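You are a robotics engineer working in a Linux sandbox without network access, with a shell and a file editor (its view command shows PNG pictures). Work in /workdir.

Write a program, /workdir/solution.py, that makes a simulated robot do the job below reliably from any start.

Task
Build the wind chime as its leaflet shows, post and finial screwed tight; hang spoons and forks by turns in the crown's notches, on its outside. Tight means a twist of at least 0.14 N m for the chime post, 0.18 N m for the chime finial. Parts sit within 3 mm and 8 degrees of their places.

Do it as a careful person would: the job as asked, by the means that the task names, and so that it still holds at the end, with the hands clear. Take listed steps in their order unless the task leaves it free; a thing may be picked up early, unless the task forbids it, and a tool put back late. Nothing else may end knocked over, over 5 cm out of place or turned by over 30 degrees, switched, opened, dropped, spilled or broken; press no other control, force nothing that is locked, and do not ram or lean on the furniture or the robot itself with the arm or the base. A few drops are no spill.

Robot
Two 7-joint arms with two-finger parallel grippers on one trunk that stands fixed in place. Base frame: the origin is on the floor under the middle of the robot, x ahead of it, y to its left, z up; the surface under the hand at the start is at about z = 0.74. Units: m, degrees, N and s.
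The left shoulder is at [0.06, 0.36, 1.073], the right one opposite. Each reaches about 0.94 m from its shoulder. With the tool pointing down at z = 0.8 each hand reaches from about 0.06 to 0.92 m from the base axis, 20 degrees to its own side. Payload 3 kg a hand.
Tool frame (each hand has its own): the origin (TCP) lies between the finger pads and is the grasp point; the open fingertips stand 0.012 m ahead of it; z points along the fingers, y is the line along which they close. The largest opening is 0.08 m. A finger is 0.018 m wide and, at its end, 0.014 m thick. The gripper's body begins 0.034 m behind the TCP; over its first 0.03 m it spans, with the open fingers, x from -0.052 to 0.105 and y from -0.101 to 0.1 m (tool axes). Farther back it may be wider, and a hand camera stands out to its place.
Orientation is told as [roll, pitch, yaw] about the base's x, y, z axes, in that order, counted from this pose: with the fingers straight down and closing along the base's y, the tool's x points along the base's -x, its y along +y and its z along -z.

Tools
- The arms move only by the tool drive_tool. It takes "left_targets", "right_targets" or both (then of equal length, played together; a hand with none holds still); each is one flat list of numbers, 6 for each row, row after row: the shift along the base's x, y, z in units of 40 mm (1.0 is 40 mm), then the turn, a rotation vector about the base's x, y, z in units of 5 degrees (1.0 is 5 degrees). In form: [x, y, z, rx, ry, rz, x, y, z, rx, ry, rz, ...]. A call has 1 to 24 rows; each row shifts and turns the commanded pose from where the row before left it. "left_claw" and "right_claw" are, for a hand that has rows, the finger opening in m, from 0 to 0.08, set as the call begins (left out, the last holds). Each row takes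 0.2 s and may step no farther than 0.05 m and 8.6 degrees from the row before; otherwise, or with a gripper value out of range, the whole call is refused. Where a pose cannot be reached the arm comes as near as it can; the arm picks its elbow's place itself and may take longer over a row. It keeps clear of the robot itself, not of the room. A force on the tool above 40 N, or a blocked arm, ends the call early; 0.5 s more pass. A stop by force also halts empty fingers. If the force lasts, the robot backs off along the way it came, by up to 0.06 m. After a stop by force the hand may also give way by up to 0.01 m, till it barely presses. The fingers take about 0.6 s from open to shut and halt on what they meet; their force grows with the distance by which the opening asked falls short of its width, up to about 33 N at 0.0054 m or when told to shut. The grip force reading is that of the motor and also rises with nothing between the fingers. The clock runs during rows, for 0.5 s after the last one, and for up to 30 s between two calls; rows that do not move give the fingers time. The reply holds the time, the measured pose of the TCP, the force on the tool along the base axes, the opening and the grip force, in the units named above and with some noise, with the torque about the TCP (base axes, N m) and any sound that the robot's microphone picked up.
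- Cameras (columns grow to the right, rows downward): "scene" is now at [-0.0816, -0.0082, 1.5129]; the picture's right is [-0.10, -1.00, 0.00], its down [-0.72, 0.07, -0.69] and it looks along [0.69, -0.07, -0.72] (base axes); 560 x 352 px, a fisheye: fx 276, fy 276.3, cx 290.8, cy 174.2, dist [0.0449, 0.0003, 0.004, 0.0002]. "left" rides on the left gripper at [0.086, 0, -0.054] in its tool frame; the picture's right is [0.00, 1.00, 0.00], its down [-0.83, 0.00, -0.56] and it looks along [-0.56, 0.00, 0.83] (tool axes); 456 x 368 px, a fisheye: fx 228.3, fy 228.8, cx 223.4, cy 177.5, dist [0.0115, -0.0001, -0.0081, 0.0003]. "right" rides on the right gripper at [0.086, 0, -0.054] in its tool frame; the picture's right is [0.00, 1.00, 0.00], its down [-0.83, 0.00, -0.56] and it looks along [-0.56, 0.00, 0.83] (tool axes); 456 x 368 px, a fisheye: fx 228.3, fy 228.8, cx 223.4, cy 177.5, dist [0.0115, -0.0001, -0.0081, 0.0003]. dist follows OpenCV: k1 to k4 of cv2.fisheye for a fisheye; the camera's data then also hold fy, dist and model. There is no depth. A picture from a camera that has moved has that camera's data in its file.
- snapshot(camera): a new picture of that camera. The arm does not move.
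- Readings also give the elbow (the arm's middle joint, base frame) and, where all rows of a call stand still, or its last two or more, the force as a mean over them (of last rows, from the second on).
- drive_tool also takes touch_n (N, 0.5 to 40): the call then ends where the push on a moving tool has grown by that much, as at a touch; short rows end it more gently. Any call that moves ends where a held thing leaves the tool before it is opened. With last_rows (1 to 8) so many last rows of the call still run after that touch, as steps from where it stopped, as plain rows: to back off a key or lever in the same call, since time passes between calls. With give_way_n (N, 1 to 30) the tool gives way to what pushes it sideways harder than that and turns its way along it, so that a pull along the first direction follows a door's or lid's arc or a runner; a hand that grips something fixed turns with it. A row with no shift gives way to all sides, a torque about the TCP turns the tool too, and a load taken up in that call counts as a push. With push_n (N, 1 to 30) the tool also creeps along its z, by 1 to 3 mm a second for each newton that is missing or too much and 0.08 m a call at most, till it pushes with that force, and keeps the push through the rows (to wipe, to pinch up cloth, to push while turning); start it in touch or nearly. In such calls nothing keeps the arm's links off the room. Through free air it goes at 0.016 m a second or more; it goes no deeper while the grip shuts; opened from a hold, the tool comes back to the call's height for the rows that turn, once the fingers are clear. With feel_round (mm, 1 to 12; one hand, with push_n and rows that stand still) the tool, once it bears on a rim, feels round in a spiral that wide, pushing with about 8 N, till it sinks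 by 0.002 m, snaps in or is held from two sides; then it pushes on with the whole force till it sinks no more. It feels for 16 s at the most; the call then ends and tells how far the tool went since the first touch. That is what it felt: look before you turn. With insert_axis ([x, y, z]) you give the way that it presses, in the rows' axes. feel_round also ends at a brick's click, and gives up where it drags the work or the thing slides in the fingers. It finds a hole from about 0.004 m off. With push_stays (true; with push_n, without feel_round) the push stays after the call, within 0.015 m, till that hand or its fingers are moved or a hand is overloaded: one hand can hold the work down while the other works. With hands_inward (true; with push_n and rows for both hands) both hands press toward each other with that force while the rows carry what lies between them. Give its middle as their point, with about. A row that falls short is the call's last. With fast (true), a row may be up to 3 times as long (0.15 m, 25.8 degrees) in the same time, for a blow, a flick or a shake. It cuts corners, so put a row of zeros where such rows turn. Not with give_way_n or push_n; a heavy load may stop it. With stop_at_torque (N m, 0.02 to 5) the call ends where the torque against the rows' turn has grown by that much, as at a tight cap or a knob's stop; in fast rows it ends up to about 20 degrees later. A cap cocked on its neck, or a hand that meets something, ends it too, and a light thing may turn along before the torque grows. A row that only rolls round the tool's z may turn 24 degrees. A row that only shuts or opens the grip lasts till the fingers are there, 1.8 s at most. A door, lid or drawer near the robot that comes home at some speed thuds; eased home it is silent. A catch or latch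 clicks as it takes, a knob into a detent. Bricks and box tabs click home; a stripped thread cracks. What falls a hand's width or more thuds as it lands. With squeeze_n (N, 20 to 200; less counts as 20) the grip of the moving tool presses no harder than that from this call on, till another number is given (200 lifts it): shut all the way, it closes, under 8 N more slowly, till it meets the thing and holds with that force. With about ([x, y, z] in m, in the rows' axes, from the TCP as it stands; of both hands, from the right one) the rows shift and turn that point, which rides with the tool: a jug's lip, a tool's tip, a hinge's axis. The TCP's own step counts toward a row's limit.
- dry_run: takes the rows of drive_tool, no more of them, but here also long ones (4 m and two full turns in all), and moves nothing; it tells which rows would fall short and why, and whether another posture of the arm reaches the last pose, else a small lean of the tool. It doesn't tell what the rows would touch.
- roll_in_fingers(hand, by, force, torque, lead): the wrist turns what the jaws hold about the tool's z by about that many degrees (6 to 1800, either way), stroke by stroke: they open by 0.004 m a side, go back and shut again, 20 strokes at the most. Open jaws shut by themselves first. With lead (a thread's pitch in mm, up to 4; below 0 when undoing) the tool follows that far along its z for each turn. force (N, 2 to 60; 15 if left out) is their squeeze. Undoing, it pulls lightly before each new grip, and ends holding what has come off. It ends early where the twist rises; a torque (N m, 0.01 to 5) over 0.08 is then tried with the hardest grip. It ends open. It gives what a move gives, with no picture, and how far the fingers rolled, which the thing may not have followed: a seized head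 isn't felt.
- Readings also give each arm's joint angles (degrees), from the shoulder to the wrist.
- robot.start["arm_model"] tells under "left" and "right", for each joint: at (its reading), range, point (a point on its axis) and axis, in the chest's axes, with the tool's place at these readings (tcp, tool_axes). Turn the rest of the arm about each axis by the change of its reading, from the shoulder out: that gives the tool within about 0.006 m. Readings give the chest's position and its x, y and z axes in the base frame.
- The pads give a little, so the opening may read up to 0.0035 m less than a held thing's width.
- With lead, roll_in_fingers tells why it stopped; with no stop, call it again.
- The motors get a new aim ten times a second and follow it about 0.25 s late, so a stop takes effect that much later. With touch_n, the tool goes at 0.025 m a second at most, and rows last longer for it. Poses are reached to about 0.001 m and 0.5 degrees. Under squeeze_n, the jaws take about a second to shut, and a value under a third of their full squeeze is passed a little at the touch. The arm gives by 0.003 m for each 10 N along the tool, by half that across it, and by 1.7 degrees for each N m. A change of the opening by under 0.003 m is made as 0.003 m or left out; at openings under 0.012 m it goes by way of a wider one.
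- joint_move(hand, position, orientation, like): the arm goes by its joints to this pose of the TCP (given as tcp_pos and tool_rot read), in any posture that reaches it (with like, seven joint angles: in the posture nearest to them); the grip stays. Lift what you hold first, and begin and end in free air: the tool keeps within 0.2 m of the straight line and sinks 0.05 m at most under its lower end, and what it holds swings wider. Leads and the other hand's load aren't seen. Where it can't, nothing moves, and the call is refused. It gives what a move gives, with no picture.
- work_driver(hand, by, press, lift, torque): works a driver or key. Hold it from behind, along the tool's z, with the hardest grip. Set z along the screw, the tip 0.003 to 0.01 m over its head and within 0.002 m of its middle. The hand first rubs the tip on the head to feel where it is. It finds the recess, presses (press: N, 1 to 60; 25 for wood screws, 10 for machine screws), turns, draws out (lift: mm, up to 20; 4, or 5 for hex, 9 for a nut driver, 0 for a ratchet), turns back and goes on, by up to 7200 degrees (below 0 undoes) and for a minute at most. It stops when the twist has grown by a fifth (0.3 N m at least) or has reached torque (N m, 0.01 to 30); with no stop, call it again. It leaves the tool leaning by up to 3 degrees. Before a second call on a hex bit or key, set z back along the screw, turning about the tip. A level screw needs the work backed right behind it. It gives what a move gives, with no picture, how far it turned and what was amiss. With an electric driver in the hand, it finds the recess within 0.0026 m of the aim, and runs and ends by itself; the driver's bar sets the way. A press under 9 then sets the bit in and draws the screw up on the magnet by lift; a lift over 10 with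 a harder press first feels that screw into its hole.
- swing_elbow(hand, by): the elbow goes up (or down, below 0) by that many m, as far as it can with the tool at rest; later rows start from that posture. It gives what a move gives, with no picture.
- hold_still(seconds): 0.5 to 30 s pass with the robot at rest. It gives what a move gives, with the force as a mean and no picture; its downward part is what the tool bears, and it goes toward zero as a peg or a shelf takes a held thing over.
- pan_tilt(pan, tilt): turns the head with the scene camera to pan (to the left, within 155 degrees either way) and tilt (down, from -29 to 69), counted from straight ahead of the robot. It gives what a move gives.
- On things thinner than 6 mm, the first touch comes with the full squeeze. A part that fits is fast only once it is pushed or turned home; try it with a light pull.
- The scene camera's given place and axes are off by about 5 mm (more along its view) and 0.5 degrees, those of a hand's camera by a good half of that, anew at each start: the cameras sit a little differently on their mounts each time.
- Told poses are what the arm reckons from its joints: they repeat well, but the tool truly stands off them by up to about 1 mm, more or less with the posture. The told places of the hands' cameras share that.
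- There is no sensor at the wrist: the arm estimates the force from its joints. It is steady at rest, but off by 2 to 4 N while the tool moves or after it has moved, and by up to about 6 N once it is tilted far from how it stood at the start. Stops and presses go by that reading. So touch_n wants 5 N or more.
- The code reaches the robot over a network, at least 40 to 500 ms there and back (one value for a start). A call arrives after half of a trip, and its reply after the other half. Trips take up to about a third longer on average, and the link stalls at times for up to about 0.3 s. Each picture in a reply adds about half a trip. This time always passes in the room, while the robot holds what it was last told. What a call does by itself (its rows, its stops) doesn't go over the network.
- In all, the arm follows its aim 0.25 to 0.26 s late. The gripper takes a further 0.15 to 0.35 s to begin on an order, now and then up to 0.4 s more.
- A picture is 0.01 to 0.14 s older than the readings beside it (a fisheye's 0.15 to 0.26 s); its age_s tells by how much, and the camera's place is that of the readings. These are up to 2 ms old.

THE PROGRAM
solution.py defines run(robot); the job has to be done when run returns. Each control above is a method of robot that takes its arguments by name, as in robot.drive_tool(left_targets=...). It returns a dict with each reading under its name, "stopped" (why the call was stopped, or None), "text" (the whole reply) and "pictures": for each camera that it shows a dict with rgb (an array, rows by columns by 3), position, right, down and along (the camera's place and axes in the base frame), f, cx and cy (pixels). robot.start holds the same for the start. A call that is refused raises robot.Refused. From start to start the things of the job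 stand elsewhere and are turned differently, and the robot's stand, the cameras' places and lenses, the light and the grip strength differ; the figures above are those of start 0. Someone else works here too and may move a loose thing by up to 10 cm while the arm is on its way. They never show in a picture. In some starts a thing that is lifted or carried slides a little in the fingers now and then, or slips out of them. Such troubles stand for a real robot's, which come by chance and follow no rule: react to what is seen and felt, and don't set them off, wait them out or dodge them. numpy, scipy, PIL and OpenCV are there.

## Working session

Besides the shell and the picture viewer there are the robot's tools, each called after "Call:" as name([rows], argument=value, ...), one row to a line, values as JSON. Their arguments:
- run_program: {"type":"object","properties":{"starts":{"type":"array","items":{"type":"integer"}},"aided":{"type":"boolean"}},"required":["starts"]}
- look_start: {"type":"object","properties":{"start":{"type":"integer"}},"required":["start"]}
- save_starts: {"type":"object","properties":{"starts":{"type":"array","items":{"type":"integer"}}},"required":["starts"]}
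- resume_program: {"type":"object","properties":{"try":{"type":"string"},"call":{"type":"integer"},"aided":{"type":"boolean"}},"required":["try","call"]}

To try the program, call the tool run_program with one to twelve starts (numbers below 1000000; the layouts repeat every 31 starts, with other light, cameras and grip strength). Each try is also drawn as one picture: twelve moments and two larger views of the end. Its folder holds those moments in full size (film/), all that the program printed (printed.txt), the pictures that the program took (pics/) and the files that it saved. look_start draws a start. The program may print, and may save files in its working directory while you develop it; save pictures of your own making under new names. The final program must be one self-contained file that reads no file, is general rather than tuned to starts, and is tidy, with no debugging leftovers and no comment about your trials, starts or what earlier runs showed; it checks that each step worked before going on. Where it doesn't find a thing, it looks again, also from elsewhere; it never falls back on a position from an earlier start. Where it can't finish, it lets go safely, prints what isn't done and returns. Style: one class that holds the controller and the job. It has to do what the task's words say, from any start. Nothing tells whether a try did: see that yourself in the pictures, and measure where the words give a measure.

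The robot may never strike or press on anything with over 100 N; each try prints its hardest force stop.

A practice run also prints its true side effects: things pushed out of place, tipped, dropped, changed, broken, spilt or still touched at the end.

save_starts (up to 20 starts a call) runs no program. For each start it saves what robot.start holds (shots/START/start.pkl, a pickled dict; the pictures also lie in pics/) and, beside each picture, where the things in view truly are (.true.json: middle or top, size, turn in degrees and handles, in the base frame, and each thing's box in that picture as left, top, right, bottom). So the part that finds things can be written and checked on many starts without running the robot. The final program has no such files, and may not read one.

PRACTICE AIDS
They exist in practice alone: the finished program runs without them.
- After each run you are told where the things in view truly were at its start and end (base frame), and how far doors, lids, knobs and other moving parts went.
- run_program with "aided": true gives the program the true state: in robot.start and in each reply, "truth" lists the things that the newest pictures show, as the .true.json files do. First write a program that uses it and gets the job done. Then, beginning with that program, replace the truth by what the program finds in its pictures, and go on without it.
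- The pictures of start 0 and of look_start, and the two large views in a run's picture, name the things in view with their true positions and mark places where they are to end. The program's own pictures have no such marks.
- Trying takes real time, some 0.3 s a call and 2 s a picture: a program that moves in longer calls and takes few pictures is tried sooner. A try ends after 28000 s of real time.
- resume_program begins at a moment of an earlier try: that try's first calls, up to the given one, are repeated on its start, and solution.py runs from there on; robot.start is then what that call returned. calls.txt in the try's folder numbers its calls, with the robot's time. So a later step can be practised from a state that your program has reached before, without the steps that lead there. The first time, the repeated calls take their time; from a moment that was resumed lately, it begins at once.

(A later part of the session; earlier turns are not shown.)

```bash
cd /workdir; cat src/f_job.py | tail -n +421
```

```text
        """Stands the post on the stud, screws it down by its shaft and tightens it."""
        if "post" not in self.built:
            self.set_on_thread("post", STUD_TOP, 0)
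        self.straddle(POST_TOP - 0.012)
        self.roll("post", 1150)
        self.shift("left", 0.05 * UP)
        self.tighten_post()

    def tighten_post(self):
        """Turns the post by its thick socket, from the side."""
        hand, lean, point = "left", -72, np.array([0, 0, 0.004])
        if self.askew(hand) > 35:
            self.park(hand)
        socket = point_of(self.things["foot"], 0.053)
        boxes, points = hand_boxes(0.04), self.obstacles(["foot", "post"])

        def room(first):
            return min(self.room(boxes, socket + out * (heading(yaw) + 0.3 * UP), stance(yaw, lean), points)
                       for yaw in (first, first - 20, first - 40) for out in (0, 0.03, 0.07))

        first = max(self.outward(hand, socket) - np.arange(105, 170, 8), key=lambda yaw: min(room(yaw), 0.015))
        last = first - 40
        self.hover(hand, socket + 0.11 * heading(first) + 0.3 * UP, (first, 0), 0.04)
        self.move(hand, socket + 0.09 * heading(first) + 0.15 * UP, (first, lean))
        self.move(hand, socket + 0.06 * heading(first) + 0.02 * UP, (first, lean))
        if not self.chime_in_place(self.look(hand), 2):
            self.lost.append((hand, "post"))
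            raise RuntimeError("the chime is not where it was")
        for _ in range(2):
            if not self.settle(hand, socket, (first, lean), point, pace=0.005, touch_n=9):
                raise RuntimeError("something is in the way of the post's socket")
            self.look(hand)  # DEV
            self.fingers(hand, 0)
            if abs(self.width(hand) - 0.0245) > 0.003:
                raise RuntimeError("the fingers miss the post's socket")
            self.move(hand, socket, (last, lean), point, spin=2)
            before = self.rest(hand)  # DEV
            self.fingers(hand, 0.04)
            print("twist", before, self.rest(hand))  # DEV
        self.move(hand, socket + 0.07 * heading(last) + 0.03 * UP, (last, lean))
        view = self.look(hand)
        foot, post = (refit([view], self.things[name], 2, 3) for name in ("foot", "post"))
        print("  post", (post["place"] - point_of(foot, SEATS["post"] * MM)) * 1000, round(foot["support"], 2), round(post["support"], 2))  # DEV
        self.move(hand, socket + 0.1 * heading(last) + 0.2 * UP, (last, lean))
        self.move(hand, socket + 0.11 * heading(first) + 0.3 * UP, (first, 0))

    def fit_finial(self):
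        """Sets the finial on the post and screws it tight."""
        seat = SEATS["finial"] * MM
        if "finial" not in self.built:
            self.set_on_thread("finial", POST_TOP, 0.012)
        self.straddle(seat + 0.018)
        stopped = any(self.roll("finial", 1080) for _ in range(4))
        self.shift("left", 0.05 * UP)
        if not stopped or self.finial_gap() > 0.003:
            raise RuntimeError("the finial does not go down its thread")
        self.straddle(seat + 0.012)
        if not any("rose" in self.roll("finial", 180, torque=0.2) for _ in range(3)):
            raise RuntimeError("the finial does not get tight")
        self.shift("left", 0.05 * UP)
        self.park("left")

    def finial_gap(self):
        """Sees how far the finial stands above its seat."""
        seat = point_of(self.things["foot"], STACK["finial"] * MM)
        window = colour_window(self.look("left"), "brass", seat + 0.016 * UP)
        fits = [(overlap([window], new_thing("finial", seat + gap * UP)), gap) for gap in np.arange(-3, 13) * MM]
        print("  gap", max(fits))  # DEV
        return max(fits)[1]

    # ------------------------------------------------------------ hanging the cutlery

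    def count_notches(self):
        """Sees how the crown is turned, and gives the spoons every other notch and the forks those between."""
        if not self.find_on_post("right", "crown") or "crown" not in self.built:
            raise RuntimeError("the crown is not to be seen")
        first = self.outward("right", self.things["foot"]["place"]) - 112.5
        first += wrap(bearing(self.things["crown"]["axes"][:, 0]) - first, 45)
        self.notches = {name: first + 45 * k for name, k in zip(SLOTS, (1, 3, 5, 7, 0, 2, 4, 6))}

    def hung_at(self, name):
        """A spoon or fork as it hangs in its notch."""
        crown, yaw = self.things["crown"], self.notches[name]
        drift = wrap(bearing(crown["axes"][:, 0]) - yaw, 45)
        self.notches = {other: notch + drift for other, notch in self.notches.items()}
        return new_thing(name.split()[0], crown["place"] - 0.0745 * heading(yaw + drift) + 0.0357 * UP, yaw + drift)

    def unhook(self, name):
        """Takes a spoon or fork off its rail."""
        def plan(thing):
            options = [(bearing(thing["axes"][:, 0]), lean) for lean in (0, 4, 8, 12, 18, 24)]
            return self.best_grip("right", [grasp_point(thing)], hand_boxes(opening_for(thing)), options, [name])

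        self.grasp("right", name, plan)
        self.racked.remove(name)
        self.shift("right", 0.016 * UP, pace=0.004)
        self.shift("right", -0.018 * heading(self.attitude("right")[0]), pace=0.005)
        self.shift("right", 0.04 * UP, pace=0.02)

    def hang(self, name):
        """Hooks a spoon or fork into its notch."""
        hand = "right"
        if hand not in self.held:
            self.unhook(name)
        views, lean = [], self.held[hand]["lean"]
        inward = np.sign(wrap(self.notches[name] - self.outward(hand, self.things["foot"]["place"])))
        for out, rise, aside in ((0.028, 0.025, 0.03 * inward), (0.021, 0.021, 0)):
            goal = self.hung_at(name)
            attitude = self.notches[name], lean
            place = goal["place"] - stance(*attitude) @ self.held[hand]["place"] + goal["axes"] @ (-out, aside, rise)
            if views:
                self.move(hand, place, attitude)
            else:
                self.hover(hand, place, attitude)
            views.append(self.look(hand))
            crown = dict(self.things["crown"], behind=[self.things["bead 2"], self.things["dome"]])
            crown = refit(views, crown, 2, 1, 0.3, 4, (6, 5, 4, 3, 2, 1.5))
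            print("  crown", crown["place"], round(bearing(crown["axes"][:, 0]), 1), round(crown["support"], 2))  # DEV
            if crown["support"] < 0.32:
                self.lost.append((hand, "crown"))
                raise RuntimeError("the crown is not where it was")
            self.things["crown"] = crown
        self.check_held(hand)
        goal = self.hung_at(name)
        hook = point_of(self.held[hand], -0.03)
        self.settle(hand, point_of(goal, -0.03) + 0.019 * UP, (self.notches[name], lean), hook, pace=0.005)
        self.shift(hand, -0.0195 * UP, pace=0.002, touch_n=5)
        print("  hook", (self.in_hand(hand)["place"] - goal["place"]) @ goal["axes"] * 1000)  # DEV
        self.release(hand)
        self.shift(hand, 0.03 * UP - 0.01 * heading(self.notches[name]))
        hung = refit([self.look(hand)], goal, 1.5, 1.5, 3, 3)
        print("  hung", (hung["place"] - goal["place"]) @ goal["axes"] * 1000, hung["axes"][:, 2], round(hung["support"], 2))  # DEV
        self.things[name] = goal
        self.built.append(name)

    # ------------------------------------------------------------ the whole job

    def find_lost(self):
        """Looks for what has left the fingers or was not in its place."""
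        while self.lost:
            hand, name = self.lost[-1]
            near = apart(self.things[name]["place"], self.things["foot"]["place"]) < 0.02
            if not (name in SEATS and (near or name in self.built) and self.find_on_post(hand, name)):
                self.search(hand, name)
            self.lost.pop()

    def recover(self):
        """After a mishap: takes the hands clear, sets down a part that is still held, and looks for what is lost."""
        for hand in SIDE:
            if hand in self.held and self.held[hand]["kind"] == "foot":
                self.lost.append((hand, self.release(hand)))
            if hand in self.held:
                self.shift(hand, 0.03 * UP, pace=0.005, touch_n=10)
            elif self.room(hand_boxes(0.08), *self.pose(hand), self.obstacles()) < 0.02:
                self.fingers(hand, min(max(self.width(hand), 0.04), 0.08))
                self.shift(hand, -0.05 * self.pose(hand)[1][:, 2], pace=0.005, touch_n=10, squeeze_n=200)
        if "left" in self.held and self.held["left"]["kind"] not in ("post", "tube"):
            self.put_down(self.things["foot"]["place"])
        for hand in SIDE:
            self.park(hand)
        self.find_lost()

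    def attempt(self, step, *arguments):
        """Tries a step up to four times; tells whether it worked."""
        for again in range(4):
            try:
                if again:
                    self.recover()
                step(*arguments)
                return True
            except (RuntimeError, self.robot.Refused) as trouble:
                print("Trouble:", trouble)
        return False

    def run(self):
        steps = [("find the parts", self.survey), ("place the foot", self.place_foot),
                 ("screw on the post", self.fit_post),
                 *((f"put on the {name}", self.stack_part, name) for name in list(STACK)[:-1]),
                 ("screw on the finial", self.fit_finial),
                 ("find the notches", self.count_notches), *((f"hang {name}", self.hang, name) for name in SLOTS),
                 ("take the hand clear", self.park, "right")]
        while steps and self.attempt(*steps[0][1:]):
            steps.pop(0)
        if steps:
            print("Not done:", ", ".join(step[0] for step in steps))


def run(robot):
    WindChime(robot).run()
```

```bash
cd /workdir; cat src/a_head.py src/c_shapes.py src/d_room.py
```

```text
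"""Builds the wind chime of the leaflet and hangs its spoons and forks."""
import itertools

import cv2
import numpy as np
from scipy import linalg, ndimage, spatial
from scipy.spatial.transform import Rotation

MM = 0.001
TABLE = 0.74
GRID = 0.004
UP = np.array([0.0, 0.0, 1.0])
FINGERS_DOWN = np.diag([-1.0, 1.0, -1.0])


# ---------------------------------------------------------------- geometry

def unit(v):
    return v / (np.linalg.norm(v, axis=-1, keepdims=True) + 1e-12)


def turn(axis, degrees):
    return cv2.Rodrigues(np.asarray(axis, float) * np.radians(degrees))[0]


def rotation_vector(matrix):
    return Rotation.from_matrix(matrix).as_rotvec(degrees=True)


def heading(degrees):
    return np.array([np.cos(np.radians(degrees)), np.sin(np.radians(degrees)), 0.0])


def bearing(v):
    return np.degrees(np.arctan2(v[1], v[0]))


def wrap(degrees, period=360):
    return (degrees + period / 2) % period - period / 2


def at_height(point, z):
    return np.array([point[0], point[1], z])


def apart(a, b):
    return float(np.hypot(a[0] - b[0], a[1] - b[1]))


def stance(yaw=0.0, lean=0.0):
    """Tool axes with the camera looking toward `yaw` and the fingers leaning that way."""
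    return turn(UP, yaw) @ turn([0, 1, 0], -lean) @ FINGERS_DOWN


# ---------------------------------------------------------------- the parts, in mm

def lathe(*profile, bore=False):
    """A turned body from its radii and heights, bottom to top."""
    top = profile[-1][1]
    end = [(4, top), (4, top - 1)] if bore else [(0, top)]
    return np.array([(0, profile[0][1]), *profile, *end], float) * MM


def slab(corners, origin, first, second, thickness):
    """The edges of a flat polygon of some thickness: two ends and two face normals each."""
    first, second = np.array(first, float), np.array(second, float)
    face = np.cross(first, second)
    points = origin + np.array(corners, float) @ [first, second]
    sides = unit(np.cross(np.roll(points, -1, 0) - points, face))
    half, wires = face * thickness / 2, []
    for i, (a, b) in enumerate(zip(points, np.roll(points, -1, 0))):
        wires += [((a + s * half) * MM, (b + s * half) * MM, s * face, sides[i]) for s in (-1, 1)]
        if thickness > 5:
            wires.append(((a - half) * MM, (a + half) * MM, sides[i - 1], sides[i]))
    return np.array(wires)


def block(middle, size):
    x, y = size[0] / 2, size[1] / 2
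    return slab([(-x, -y), (x, -y), (x, y), (-x, y)], np.array(middle), (1, 0, 0), (0, 1, 0), size[2])


def mirrored(half):
    return list(half) + [(-y, z) for y, z in reversed(half)]


def crown_rim():
    """Eight notched sides; the x axis goes through a notch."""
    side = mirrored([(29, 0.5), (29, 13.7), (8.5, 13.7), (6, 8.2)])
    wires = np.vstack([slab(side, 70 * heading(a), heading(a + 90), UP, 2.5) for a in range(0, 360, 45)])
    return wires[np.abs(wires[:, 0, 2] - wires[:, 1, 2]) < 0.01]


def cutlery(lower):
    """A hanging spoon or fork from the top of its handle down; its hook points along x."""
    handle = [(2.4, -84), (2.8, -58), (4.2, -40), (6.5, -22), (7.4, -14), (7, -4), (4.5, 0)]
    wires = slab(mirrored(lower + handle), np.zeros(3), (0, 1, 0), UP, 2.3)
    wires[:, :2, 0] += np.interp(wires[:, :2, 2], [-0.084, -0.058], [0.008, 0])
    return wires


def rack():
    parts = [block((0, 0, 5), (150, 258, 10))]
    for x in (-40, 40):
        parts.append(slab(mirrored([(119, 120), (119, 132.5)]), np.array([x, 0, 0]), (0, 1, 0), UP, 2.5))
        parts += [block((x, y, 73), (16, 10, 126)) for y in (-124, 124)]
    return np.vstack(parts)


BALL = [(8, 0), (10.2, 2.5), (11.3, 5), (12, 10), (11.3, 15), (10.2, 17.3), (8, 19.6)]
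SHAPES = {
    "foot": dict(profile=lathe((68, 0), (68, 6.6), (12, 22), (4, 22), (4, 34)), colour="iron",
                 rings=[(8, (10, 62, 1), (74, 86, -1))]),
    "post": dict(profile=lathe((12, 0), (12, 28), (7.7, 35), (7.7, 50), (3.9, 50), (3.9, 233)), colour="brass",
                 rings=[(z, (0, 3.5, 1), (16, 24, -1)) for z in (20, 45, 90, 140, 190)]),
    "disc": dict(profile=lathe((41.6, 0), (41.6, 3), (11.8, 3), (11.8, 15.8), bore=True), colour="copper",
                 rings=[(5, (0, 38, 1), (47, 58, -1))]),
    "tube": dict(profile=lathe((7.8, 0), (7.8, 70), bore=True), colour="copper",
                 rings=[(z, (0, 5, 1), (16, 24, -1)) for z in (12, 35, 60)]),
    "bead": dict(profile=lathe(*BALL, bore=True), colour="teal", rings=[(10, (0, 9, 1), (18, 26, -0.7))]),
    "crown": dict(profile=lathe((11.8, 0), (11.8, 18), bore=True), wires=crown_rim(), colour="copper",
                  rings=[(9, (67, 77, 1), (0, 10, 0.4), (84, 95, -1), (30, 58, -0.4))]),
    "dome": dict(profile=lathe((29.5, 0), (29.5, 1.2), (26.5, 7.5), (19.6, 12.8), (9.8, 15.5), (9.8, 26), bore=True),
                 colour="silver", rings=[(12, (0, 24, 1), (36, 46, -1))]),
    "finial": dict(profile=lathe((8.6, 0), (8.6, 3), (13, 4.6), (13, 14.6), (5, 17.5), (7.3, 24.5), (1.2, 33)),
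                   colour="brass", rings=[(10, (0, 11, 1), (24, 32, -1))]),
    "peg": dict(profile=lathe((3.5, 0), (3.5, 16))),
    "board": dict(wires=block((0, 0, 4), (300, 250, 8)), half=(0.15, 0.125)),
    "rack": dict(wires=rack(), half=(0.075, 0.129)),
    "spoon": dict(wires=cutlery([(4, -136), (10, -129), (13.5, -114), (10.5, -99), (3, -92)])),
    "fork": dict(wires=cutlery([(9.5, -136), (10.5, -116), (9.5, -100), (3, -91)])),
}

# Height of the grasp point over a thing's base, and the thing's width there.
GRIPS = {"foot": (37.5, 8), "post": (215, 7.8), "disc": (19, 24), "tube": (68, 16), "bead": (13.5, 23.5),
         "crown": (18.5, 23), "dome": (28, 20), "finial": (11, 26), "spoon": (-6, 14), "fork": (-6, 14)}
# What goes on the post, with the height of its base over the foot's.
STACK = {"disc": 72, "tube": 88, "bead 1": 158, "crown": 178, "bead 2": 196, "dome": 216, "finial": 242}
SEATS = {"post": 22, **STACK}
STUD_TOP, POST_TOP = 0.034, 0.255
# How far the post's ledge lies under its tip, and the finial's knurl over its base.
LEDGE, KNURL = 0.0115, 0.01
# Where a bore is tried on a tip, in steps ahead of and beside where the tip was seen.
PECKS = [(0, 0), (-1, 0), (1, 0), (0, 1), (0, -1), (-1, -1), (1, 1), (-1, 1), (1, -1), (-2, 0), (2, 0), (0, 2), (0, -2)]
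# The tops of the handles in the rack's axes.
SLOTS = {f"{kind} {k + 1}": MM * np.array([x, y - 54 * k, 160])
         for kind, x, y in (("spoon", -44.5, 94.5), ("fork", 35.5, 67.5)) for k in range(4)}


# ---------------------------------------------------------------- things and the room round them

def new_thing(kind, place, yaw=0.0):
    return dict(kind=kind, shape=SHAPES[kind], place=np.array(place, float), axes=turn(UP, yaw), support=0.0)


def refit(views, thing, shift, rise, tilt=0.0, spin=0.0, reaches=(4, 3, 2, 2, 1.5, 1.5)):
    """A copy of the thing fitted to the views, given how far off it may be (mm and degrees)."""
    thing = dict(thing, slack=slack_of(shift, rise, tilt, spin))
    fit(views, [thing], reaches)
    return thing


def held_pose(view, thing):
    """A copy of a thing between the fingers fitted to their camera's view; it may have slid down and pivoted."""
    tcp, closing, trials = view["tcp"], view["tool"][:, 1], []
    ahead, play = np.cross(closing, UP), 0 if thing["kind"] == "finial" else 2
    for slide, pivot in itertools.product(range(-2, 11, 2), np.unique(play * np.arange(-9, 10))):
        swing = turn(closing, pivot)
        place = tcp + swing @ (thing["place"] - tcp) - slide * MM * UP
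        shifts = [np.r_[MM * way, 0, 0, 0] for way in (1.5 * UP, 0.2 * closing, 0.2 * ahead)]
        turns = [np.radians(np.r_[np.cross(axis, place - tcp), axis])
                 for axis in (play * closing, 0.6 * ahead, looseness(thing["kind"])[1] * UP)]
        trials.append(dict(thing, place=place, axes=swing @ thing["axes"], slack=np.transpose(shifts + turns),
                           doubt=0.004 * abs(slide) + 0.004 * abs(pivot)))
    for reaches, count in (((4, 3), 10), ((3, 2, 1.5, 1.5), 1)):
        for trial in trials:
            fit([view], [trial], reaches)
        trials = sorted(trials, key=lambda other: other["doubt"] - other["support"])[:count]
    return trials[0]


def point_of(thing, height):
    return thing["place"] + height * thing["axes"][:, 2]


def grasp_point(thing):
    return point_of(thing, GRIPS[thing["kind"]][0] * MM)


def opening_for(thing):
    return GRIPS[thing["kind"]][1] * MM + 0.016


def stands(thing):
    return thing["axes"][2, 2] > 0.9


def surface(thing):
    """Points all over a thing."""
    shape = thing["shape"]
    if "surface" not in shape:
        points = [along_wires(shape["wires"], 0.008)[0]] if "wires" in shape else []
        profile = shape.get("profile", [])
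        for a, b in zip(profile[1:], profile[2:]):
            for r, z in np.linspace(a, b, int(np.linalg.norm(b - a) / 0.006) + 1, endpoint=False):
                angle = np.linspace(0, 2 * np.pi, int(r / MM) + 4, endpoint=False)
                points.append(np.stack([r * np.cos(angle), r * np.sin(angle), np.full_like(angle, z)], 1))
        shape["surface"] = np.vstack(points)
    return thing["place"] + shape["surface"] @ thing["axes"].T


def hand_boxes(width):
    """The spans along the tool's axes of boxes round one half of a hand and its wrist."""
    w = width / 2 / MM
    return MM * np.array([
        [(-9, 9), (w, w + 14), (5, 12)], [(-9, 9), (w, w + 24), (-5, 5)],
        [(-11, 11), (w, w + 30), (-12, -5)], [(-11, 11), (w, w + 36), (-34, -12)],
        [(-24, 24), (0, 101), (-50, -34)], [(-32, 32), (0, 101), (-110, -50)],
        [(-52, -24), (0, 18), (-85, -41)], [(24, 96), (0, 20), (-85, -47)], [(96, 115), (0, 20), (-90, -60)],
        [(-55, 55), (0, 55), (-200, -110)], [(-90, 90), (0, 90), (-330, -200)]])


def gap(boxes, tcp, tool, points):
    """The distance from a hand's boxes to the nearest point."""
    local = (points - tcp) @ tool
    local[:, 1] = np.abs(local[:, 1])
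    local = local[((local > boxes[..., 0].min(0) - 0.03) & (local < boxes[..., 1].max(0) + 0.03)).all(1)]
    beyond = np.maximum(np.maximum(boxes[..., 0] - local[:, None], local[:, None] - boxes[..., 1]), 0)
    return float(np.sqrt((beyond ** 2).sum(-1).min(initial=0.03 ** 2)))


def corners(boxes, tcp, tool):
    local = np.array([boxes[:, [0, 1, 2], [x, 1, z]] * (1, y, 1) for x in (0, 1) for y in (-1, 1) for z in (0, 1)])
    return tcp + local.reshape(-1, 3) @ tool.T


def inside(plate, points):
    """How far points lie within the outline of the board or the rack."""
    local = (points - plate["place"]) @ plate["axes"]
    return (plate["shape"]["half"] - np.abs(local[..., :2])).min(-1)


def looseness(kind):
    """How many degrees a loose thing's tilt and heading may be off from what was last seen."""
    return {"disc": (4, 0), "dome": (2, 0), "crown": (1, 6), "board": (0, 3), "rack": (0, 3),
            "post": (0.5, 0), "spoon": (2, 2), "fork": (2, 2)}.get(kind, (0, 0))


def guesses(kind, place, yaw):
    """The ways a thing may rest at a place."""
    if kind == "crown":
        return [new_thing(kind, place, a) for a in (0, 9, 18, 27, 36)]
    if kind == "rack":
        return [new_thing(kind, place, wrap(yaw, 180))]
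    return [new_thing(kind, place, yaw)]
```

```bash
cd /workdir; cat src/b_see.py
```

```text
# ---------------------------------------------------------------- pictures

def make_view(picture, tcp, tool, width, mount, cloth=None):
    view = {key: picture[key] for key in ("f", "fy", "cx", "cy", "dist")}
    view["rgb"] = cv2.GaussianBlur(picture["rgb"].astype(np.float32), (0, 0), 0.6)
    view.update(tcp=tcp, tool=tool, width=width, colours={})
    view["cloth"] = cloth_colour(view).astype(np.float32) if cloth is None else cloth
    return mount_view(view, mount)


def mount_view(view, mount):
    view["eye"] = view["tcp"] + view["tool"] @ mount[0]
    view["axes"] = mount[1] @ view["tool"].T
    return view


def project(view, points):
    x, y, z = np.moveaxis((points - view["eye"]) @ view["axes"].T, -1, 0)
    r = np.hypot(x, y) + 1e-12
    t = np.arctan2(r, z)
    k, s = view["dist"], np.minimum(t, 1.3) ** 2
    scale = t * (1 + s * (k[0] + s * (k[1] + s * (k[2] + s * k[3])))) / r
    return np.stack([view["cx"] + view["f"] * x * scale, view["cy"] + view["fy"] * y * scale], -1)


def sample(image, pixels):
    """Interpolates a picture at an array of pixels with two leading axes."""
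    pixels = pixels.astype(np.float32)
    return cv2.remap(image, pixels[..., 0], pixels[..., 1], cv2.INTER_LINEAR,
                     borderMode=cv2.BORDER_REPLICATE)


def in_sight(view, points):
    """Tells which points are in the picture and not behind the camera's own hand."""
    u, v = np.moveaxis(project(view, points), -1, 0)
    rows, columns = view["rgb"].shape[:2]
    seen = (u > 4) & (u < columns - 5) & (v > 4) & (v < rows - 5)
    seen &= np.hypot(u - view["cx"], v - view["cy"]) < view["f"]
    eye = (view["eye"] - view["tcp"]) @ view["tool"]
    ray = (points - view["eye"]) @ view["tool"]
    for x in (0.0105, 0.0, -0.0105):
        share = (x - eye[0]) / np.minimum(ray[..., 0], -1e-6)
        y = np.abs(eye[1] + share * ray[..., 1]) - view["width"] / 2
        z = eye[2] + share * ray[..., 2]
        rise = np.clip(-0.007 - z, 0, 1)
        finger = (z < 0.0135) & (y > -0.001 + 0.6 * rise) & (y < 0.016 + np.clip(0.005 - z, 0, 0.018))
        seen &= ~((share < 1) & (finger | (z < -0.027)))
    return seen


# ---------------------------------------------------------------- outlines

def lathe_outline(profile, eye, step):
    """Points and tangents of the creases and contours that `eye` sees of a turned body."""
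    r, z = profile.T
    along = unit(np.diff(profile, axis=0))
    normal = np.stack([along[:, 1], -along[:, 0]], 1)
    reach, side = np.hypot(eye[0], eye[1]) + 1e-9, np.arctan2(eye[1], eye[0])
    offset = normal[:, 1] * (eye[2] - z[:-1]) - normal[:, 0] * r[:-1]
    points, tangents = [], []
    for i in range(1, len(r) - 1):
        angle = np.linspace(-np.pi, np.pi, max(10, int(2 * np.pi * r[i] / step)), endpoint=False)
        front = normal[i - 1:i + 1, :1] * reach * np.cos(angle) + offset[i - 1:i + 1, None] > 0
        sharp = along[i - 1] @ along[i] < 0.75
        angle = side + angle[front.any(0) if sharp else front[0] != front[1]]
        cos, sin = np.cos(angle), np.sin(angle)
        points.append(np.stack([r[i] * cos, r[i] * sin, np.full_like(cos, z[i])], 1))
        tangents.append(np.stack([-sin, cos, 0 * cos], 1))
    for i in np.flatnonzero(np.abs(offset) < normal[:, 0] * reach * np.sign(normal[:, 0])):
        count = int(np.linalg.norm(profile[i + 1] - profile[i]) / step + 0.5)
        rz = profile[i] + np.outer((np.arange(count) + 0.5) / max(count, 1), profile[i + 1] - profile[i])
        for sign in (-1, 1) if along[i, 1] > 0 else ():
            angle = side + sign * np.arccos(-offset[i] / (normal[i, 0] * reach))
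            spread = np.array([[np.cos(angle), np.sin(angle), 0], [0, 0, 1]])
            points.append(rz @ spread)
            tangents.append(np.tile(along[i] @ spread, (count, 1)))
    points, tangents = np.vstack(points), np.vstack(tangents)
    clear = ~behind_lathe(profile, points, eye)
    return points[clear], tangents[clear]


def behind_lathe(profile, points, eye):
    top = np.argmax(profile[:, 1])
    r, z = profile[1:top + 1].T
    z = np.maximum.accumulate(z) + np.arange(top) * 1e-7
    steps = np.geomspace(0.001, 0.15, 28)[:, None, None]
    path = points + steps * unit(eye - points)
    radius = np.interp(path[..., 2], z, r, left=0, right=0)
    return (np.hypot(path[..., 0], path[..., 1]) < radius - 0.0004).any(0)


def along_wires(wires, step):
    """Evenly spaced points and their tangents on straight edges."""
    span = wires[:, 1] - wires[:, 0]
    count = np.maximum(np.linalg.norm(span, axis=1) // step, 1).astype(int)
    index = np.repeat(np.arange(len(wires)), count)
    share = (np.arange(len(index)) - (np.cumsum(count) - count)[index] + 0.5) / count[index]
    return wires[index, 0] + share[:, None] * span[index], unit(span)[index]


def outline(view, thing):
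    """The edges of a thing that a view should show: points, pixels and unit normals."""
    shape, place, axes = thing["shape"], thing["place"], thing["axes"]
    eye = (view["eye"] - place) @ axes
    step = max(2.5 * np.linalg.norm(eye) / view["f"], 0.0008)
    wires = shape.get("wires", np.zeros((0, 4, 3)))
    front = (wires[:, 2:] * (eye - wires[:, :1])).sum(-1) > 0
    points, tangents = along_wires(wires[front[:, 0] != front[:, 1]], step)
    if "profile" in shape:
        clear = ~behind_lathe(shape["profile"], points, eye)
        more = lathe_outline(shape["profile"], eye, step)
        points, tangents = np.vstack([points[clear], more[0]]), np.vstack([tangents[clear], more[1]])
    points, tangents = place + points @ axes.T, tangents @ axes.T
    seen = in_sight(view, points)
    for other in thing.get("behind", ()):
        local = [(p - other["place"]) @ other["axes"] for p in (points, view["eye"])]
        seen &= ~behind_lathe(other["shape"]["profile"], *local)
    points, tangents = points[seen], tangents[seen]
    pixels = project(view, points)
    return points, pixels, unit(project(view, points + 1e-4 * tangents) - pixels) @ [[0, 1], [-1, 0]]


def edge_strength(view, pixels, normals, offsets):
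    """Colour contrast across each edge point, at the given offsets along its normal."""
    across = pixels[:, None] + offsets[:, None] * normals[:, None]
    half, aside = 0.6 * normals[:, None], normals[:, None] @ [[0, 0.8], [-0.8, 0]]
    a, b = (sample(view["rgb"], across + s * half + aside) + sample(view["rgb"], across + s * half - aside)
            for s in (-1, 1))
    return np.linalg.norm(a - b, axis=-1) / np.sqrt(np.linalg.norm(a + b, axis=-1) + 60)


def edge_pull(view, thing, reach):
    """For each edge point: its place, pixels per metre across it, offset to the edge, weight."""
    points, pixels, normals = outline(view, thing)
    if len(points) < 3:
        return np.zeros((0, 3)), np.zeros((0, 3)), np.zeros(0), np.zeros(0)
    offsets = np.arange(-np.ceil(reach * 2) - 2, np.ceil(reach * 2) + 3) / 2
    strength = edge_strength(view, pixels, normals, offsets)
    left, middle, right = strength[:, :-2], strength[:, 1:-1], strength[:, 2:]
    peak = (middle >= left) & (middle > right)
    where = offsets[1:-1] + 0.25 * (right - left) / np.maximum(2 * middle - left - right, 1e-6)
    merit = peak * middle / (middle + 0.8) * np.clip(1 - (where / (reach + 0.5)) ** 2, 0, 1) ** 2
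    best = np.arange(len(points)), merit.argmax(1)
    gain = np.stack([((project(view, points + 1e-4 * e) - pixels) * normals).sum(1) for e in np.eye(3)], 1)
    return points, gain * 1e4, np.where(merit[best] > 0, where[best], 0), merit[best]


def slack_of(shift, rise, tilt=0.0, spin=0.0):
    """How far a thing may be off, in mm and degrees, as columns of shifts and turns along the base axes."""
    return np.diag([shift * MM, shift * MM, rise * MM, *np.radians([tilt, tilt, spin])])


def fit(views, things, reaches, mount=None):
    """Moves the things within their slack, and the camera's mount if given, till their outlines lie on the edges."""
    slack = linalg.block_diag(*[thing["slack"] for thing in things], slack_of(4, 4, 0.5, 0.5) * bool(mount))
    moved = np.zeros(len(slack))
    for reach in reaches:
        matrix, target = np.eye(len(slack)), -moved
        for k, thing in enumerate(things):
            merits = []
            for view in views:
                points, gain, offset, merit = edge_pull(view, thing, reach)
                rows = np.zeros((len(points), len(slack)))
                rows[:, 6 * k:6 * k + 6] = np.c_[gain, np.cross(points - thing["place"], gain)]
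                rows[:, -6:] = -np.c_[gain @ view["tool"], np.cross(points - view["eye"], gain) @ view["tool"]]
                rows = rows @ slack
                weight = merit * 150 / (len(points) + 50)
                matrix += rows.T @ (rows * weight[:, None])
                target = target + rows.T @ (weight * offset)
                merits.append(merit)
            merits = np.concatenate(merits)
            thing["support"] = float(merits.sum() / max(len(merits), 15))
        change = np.linalg.solve(matrix, target)
        moved += change
        change = (slack @ change).reshape(-1, 2, 3)
        for thing, (shift, spin) in zip(things, change):
            thing["place"] = thing["place"] + shift
            thing["axes"] = cv2.Rodrigues(spin)[0] @ thing["axes"]
        if mount:
            mount[:] = mount[0] + change[-1, 0], mount[1] @ cv2.Rodrigues(change[-1, 1])[0].T
            for view in views:
                mount_view(view, mount)


# ---------------------------------------------------------------- searching

def colour_map(view, colour):
    """How much each pixel looks like one of the job's materials, from 0 to 1."""
    if colour not in view["colours"]:
        red, green, blue = np.moveaxis(np.log(view["rgb"] + 4) - view["cloth"], -1, 0)
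        u, v = red - green, blue - green
        margins = {
            "cloth": [0.11 - np.abs(u), 0.13 - np.abs(v), green + 0.9],
            "wood": [u - 0.14, 0.46 - u, -0.11 - v, v + 0.45, green],
            "teal": [-0.2 - u],
            "copper": [u + 0.33 * v - 0.33],
            "brass": [-0.2 - v - 0.8 * u, -0.25 - v],
            "silver": [u + v - 0.08, 0.36 - u, u + 0.1, green + 0.3],
            "iron": [u + v - 0.08, 0.36 - u, u, 0.05 - green],
        }[colour]
        view["colours"][colour] = np.clip(0.5 + np.min(margins, axis=0) / 0.08, 0, 1).astype(np.float32)
    return view["colours"][colour]


def cloth_colour(view):
    """The logarithm of the green table top's colour, to judge the other colours by."""
    logs = np.log(view["rgb"] + 4).reshape(-1, 3)
    u, v = logs[:, 0] - logs[:, 1], logs[:, 2] - logs[:, 1]
    green = (np.abs(u + 0.02) < 0.18) & (np.abs(v + 0.2) < 0.2) & (u + v < -0.11) & (logs[:, 1] > 3.6)
    return np.median(logs[green], axis=0) if green.sum() > 500 else np.log([95, 95, 78])


def ground_grid(low, high, step):
    x, y = (np.arange(a, b + step / 2, step) for a, b in zip(low, high))
    return np.stack(np.meshgrid(x, y, [0.0], indexing="ij"), -1)[:, :, 0]


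def colour_plan(views, colour, points):
    """Sums over the views how much a grid of points has the colour, and how often it is seen."""
    seen = [in_sight(view, points).astype(np.float32) for view in views]
    shown = [sample(colour_map(view, colour), project(view, points)) for view in views]
    return np.sum(np.multiply(seen, shown), axis=0), np.sum(seen, axis=0)


def peaks(score, size, count):
    found = np.argwhere((score == ndimage.maximum_filter(score, size)) & (score > 0.12))
    return sorted(map(tuple, found), key=lambda index: -score[index])[:count]


def round_candidates(views, shape, low, high, count):
    """Places between two corners where the colours lie as a round part's would."""
    step, border = 0.003, 0.1
    grid = ground_grid(np.subtract(low, border), np.add(high, border), step)
    radius = np.hypot(*np.mgrid[-32:33, -32:33]) * step / MM
    score = 0
    for z, *rings in shape["rings"]:
        total, seen = colour_plan(views, shape["colour"], grid + (TABLE + 0.004 + z * MM) * UP)
        for inner, outer, weight in rings:
            kernel = ((radius >= inner) & (radius <= outer)).astype(np.float32)
            kernel /= kernel.sum()
            score = score + weight * cv2.filter2D(total, -1, kernel) / (cv2.filter2D(seen, -1, kernel) + 0.3)
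    score = score * ((grid[..., :2] >= low) & (grid[..., :2] <= high)).all(-1) / len(shape["rings"])
    return [(grid[index] + (TABLE + 0.004) * UP, 0.0, score[index]) for index in peaks(score, 9, count)]


def plate_candidates(views, shape, low, high, count):
    """Places and headings at which a wooden plate of the shape's size lies on the cloth."""
    step, border = 0.005, 0.22
    grid = ground_grid(np.subtract(low, border), np.add(high, border), step) + (TABLE + 0.008) * UP
    wood, seen = colour_plan(views, "wood", grid)
    cloth = colour_plan(views, "cloth", grid)[0]
    plan = (wood - cloth) / (seen + 0.3)
    offsets = np.moveaxis(np.mgrid[-44:45, -44:45], 0, -1) * step
    yaws, scores = np.arange(-90, 90, 4.0), []
    for yaw in yaws:
        beyond = (np.abs(offsets @ turn(UP, yaw)[:2, :2]) - shape["half"]).max(-1)
        kernel = (-np.sign(beyond) * (np.abs(beyond) < 0.02)).astype(np.float32)
        scores.append(cv2.filter2D(plan, -1, kernel / np.abs(kernel).sum()))
    score = np.max(scores, axis=0) * ((grid[..., :2] >= low) & (grid[..., :2] <= high)).all(-1)
    best = np.argmax(scores, axis=0)
    return [(at_height(grid[index], TABLE), yaws[best[index]], score[index]) for index in peaks(score, 11, count)]


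# ---------------------------------------------------------------- silhouettes

CELL, CELLS = 0.0007, 96


def colour_window(view, colour, middle):
    """A square facing the camera round a point: the eye, the axes, where it has the colour, where it is seen."""
    along = unit(middle - view["eye"])
    across = unit(np.cross(view["axes"][1], along))
    axes = np.array([across, np.cross(along, across), along])
    cells = middle + (np.stack(np.meshgrid(*[np.arange(CELLS)] * 2), -1) - CELLS / 2) * CELL @ axes[:2]
    mask = sample(colour_map(view, colour), project(view, cells)) > 0.5
    mask = ndimage.binary_opening(ndimage.binary_fill_holes(ndimage.binary_closing(mask, iterations=3)), iterations=2)
    return view["eye"], axes * [[1], [1], [CELL / np.linalg.norm(middle - view["eye"])]], mask, in_sight(view, cells)


def rings_of(thing):
    angle = np.linspace(0, 2 * np.pi, 16, endpoint=False)
    r, z = thing["shape"]["profile"][1:, :, None].transpose(1, 0, 2)
    r = r - CELL / 2
    return thing["place"] + np.stack([r * np.cos(angle), r * np.sin(angle), z + 0 * angle], -1) @ thing["axes"].T


def overlap(windows, thing):
    """The share of a turned body's silhouettes and the windows' coloured patches that they have in common."""
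    rings, common, total = rings_of(thing), 0, 200
    for eye, axes, mask, seen in windows:
        local = (rings - eye) @ axes.T
        cells = ((local[..., :2] / local[..., 2:] + CELLS / 2) * 16).astype(np.int32)
        shadow = np.zeros((CELLS, CELLS), np.uint8)
        for pair in zip(cells, cells[1:]):
            cv2.fillConvexPoly(shadow, cv2.convexHull(np.vstack(pair)), 1, shift=4)
        common += np.count_nonzero(shadow & mask & seen)
        total += np.count_nonzero((shadow | mask) & seen)
    return common / total


def rested(thing, pose, floor):
    """The finial on a floor, from the place of its knurl's middle and its axis's bearing and tilt."""
    axes = turn(UP, pose[2]) @ turn([0, 1, 0], pose[3])
    thing = dict(thing, place=at_height(pose, 0) - KNURL * axes[:, 2], axes=axes, pose=np.array(pose))
    return dict(thing, place=thing["place"] + (floor - rings_of(thing)[:4, :, 2].min()) * UP)


def finial_pose(views, thing, floor, anew):
    """Fits the finial, whose glints mislead an outline, by its silhouette; `anew` tries all ways it may rest."""
    middle = thing["place"] + KNURL * thing["axes"][:, 2]
    windows = [colour_window(view, "brass", middle) for view in views]
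    ways = [(0, 0), *itertools.product(range(0, 360, 30), (90, 119))] if anew else [thing["pose"][2:]]
    things = [rested(thing, (*middle[:2], *way), floor) for way in ways]
    for step, count in ((3, 5), (1.5, 2), (0.7, 1), (0.3, 1)):
        for thing in things:
            best, before = overlap(windows, thing), -1
            steps = step * np.diag([MM, MM, 4, 3])[:{0: 2, 90: 3}.get(thing["pose"][3], 4)]
            while best > before + 0.002:
                before = best
                for change in np.vstack([steps, -steps]):
                    trial = rested(thing, thing["pose"] + change, floor)
                    merit = overlap(windows, trial)
                    if merit > best and (change[3] == 0 or 100 < trial["pose"][3] < 123):
                        best = merit
                        thing.update(trial)
            thing["support"] = best ** 2
        things.sort(key=lambda other: -other["support"])
        things = [other for k, other in enumerate(things) if k < count or not other["pose"][3]]
    return things[0]
```

```bash
cd /workdir; ls; ls dev; cat dev/r.py dev/tr.sh dev/lg.sh dev/t36.py dev/build.sh; ls runs 2>/dev/null | tail -20
```

```text
dev
pics
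runs
shots
solution.py
src
src_027
start0
tmp
base.py
build.sh
debug.py
e1.py
e10.py
e11.py
e12.py
e2.py
e3.py
e4.py
e5.py
e6.py
e7.py
e8.py
e9.py
ed.py
kin.py
lg.sh
mall.sh
mock.py
old_shapes.py
p1.py
p2.py
p3.py
p4.py
p5.py
p6.py
p7.py
p8.py
p9.py
r.py
t1.py
t10.py
t11.py
t12.py
t13.py
t14.py
t15.py
t16.py
t17.py
t18.py
t19.py
t2.py
t20.py
t21.py
t22.py
t23.py
t24.py
t25.py
t26.py
t27.py
t28.py
t29.py
t3.py
t30.py
t31.py
t32.py
t33.py
t34.py
t35.py
t36.py
t4.py
t5.py
t6.py
t7.py
t8.py
t9.py
tools.py
tr.sh
v.py
from v import *
def views(run):
    L=pickle.load(open(glob.glob(f'/workdir/runs/{run}/views.pkl')[0],'rb'))
    for r in L:
        for t in list(r['things'].values())+list(r['held'].values()): t['shape']=SHAPES[t['kind']]
    return L
def mk(r,mount=None):
    v=make_view(r['pic'],r['tcp'],r['tool'],r['width'],mount or r['mount'],r['cloth']); v['raw']=r['pic']['rgb']; return v
def tru(r,n): return [t for t in r['truth'] or [] if n in t['name']]
def raw(r,k=1): return cv2.resize(np.ascontiguousarray(r['pic']['rgb'][::-1,::-1,::-1]),None,fx=k,fy=k)
#!/bin/bash
# tr.sh run before after nth
f=/workdir/runs/$1/log.txt
grep -v 'stops so far' $f | grep -v 'joints allow' | grep -v '^      view' | sed -e 's/drive //' -e 's/, / /g' -e 's/the commanded pose.*//' -e 's/the force on the tool changed by as much as was asked/TOUCH/' -e 's/^ *//' > /workdir/tmp/l.txt
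n=$(grep -n '^Trouble' /workdir/tmp/l.txt | sed -n "${4:-1}p" | cut -d: -f1)
echo "== $1"; sed -n "$((n-${2:-8})),$((n+${3:-0}))p" /workdir/tmp/l.txt | cut -c1-170
#!/bin/bash
# lg.sh run from_pattern to_pattern [tail]
grep -v 'stops so far\|joints allow\|hardest press' /workdir/runs/$1/log.txt | sed -e 's/drive //' -e 's/, / /g' -e 's/the commanded pose.*//' -e 's/the force on the tool changed by as much as was asked/TOUCH/' -e 's/^ *//' -e 's/\[ */[/g' -e 's/  */ /g' | awk -v a="$2" -v b="$3" '$0~a{f=1} f{print; if($0~b && n++>=0) exit}' | tail -${4:-200} | cut -c1-${5:-150}
from r import *
s,name=sys.argv[1:3]; L=views(s); ims=[]
for i,r in enumerate(L):
    t=r['held'].get('left')
    if t is None or t['name']!=name: continue
    b=dict(t,place=r['tcp']+r['tool']@t['place'],axes=r['tool']@t['axes']); H=t['shape']['profile'][:,1].max()
    T=tru(r,name.split()[0]); F=tru(r,'foot'); P=tru(r,'post')
    if len(ims)<int(sys.argv[3]): print(i,r['stage'][-10:],[((x['centre']-point_of(b,H/2))*1000).round(1).tolist()+[x.get('tilt')] for x in T],'foot',[((x['centre']-r['things']['foot']['place'])*1000).round(1)[:2] for x in F+P*(name!='post')])
    v=mk(r); f=r['things']['foot']
    ims.append(overlay(v,[b,f if name=='post' else r['things']['post']],330,box=(b['place'] if 'check' in r['stage'] else point_of(f,0.034 if name=='post' else 0.25),45)))
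save(ims[:4],4)
#!/bin/bash
cd /workdir
if [ "$1" = final ]; then cat src/*.py | grep -v '# DEV$' > solution.py
else cat src/*.py dev/debug.py $2 > solution.py; fi
python -c "import ast;ast.parse(open('/workdir/solution.py').read())" && wc -l solution.py
027_start3
027_start4
027_start6
027_start7
027_start8
027_start9
028_start12
029_start7
030_start14
030_start15
030_start16
030_start17
030_start18
030_start19
030_start20
030_start21
030_start22
030_start23
030_start24
030_start25
```

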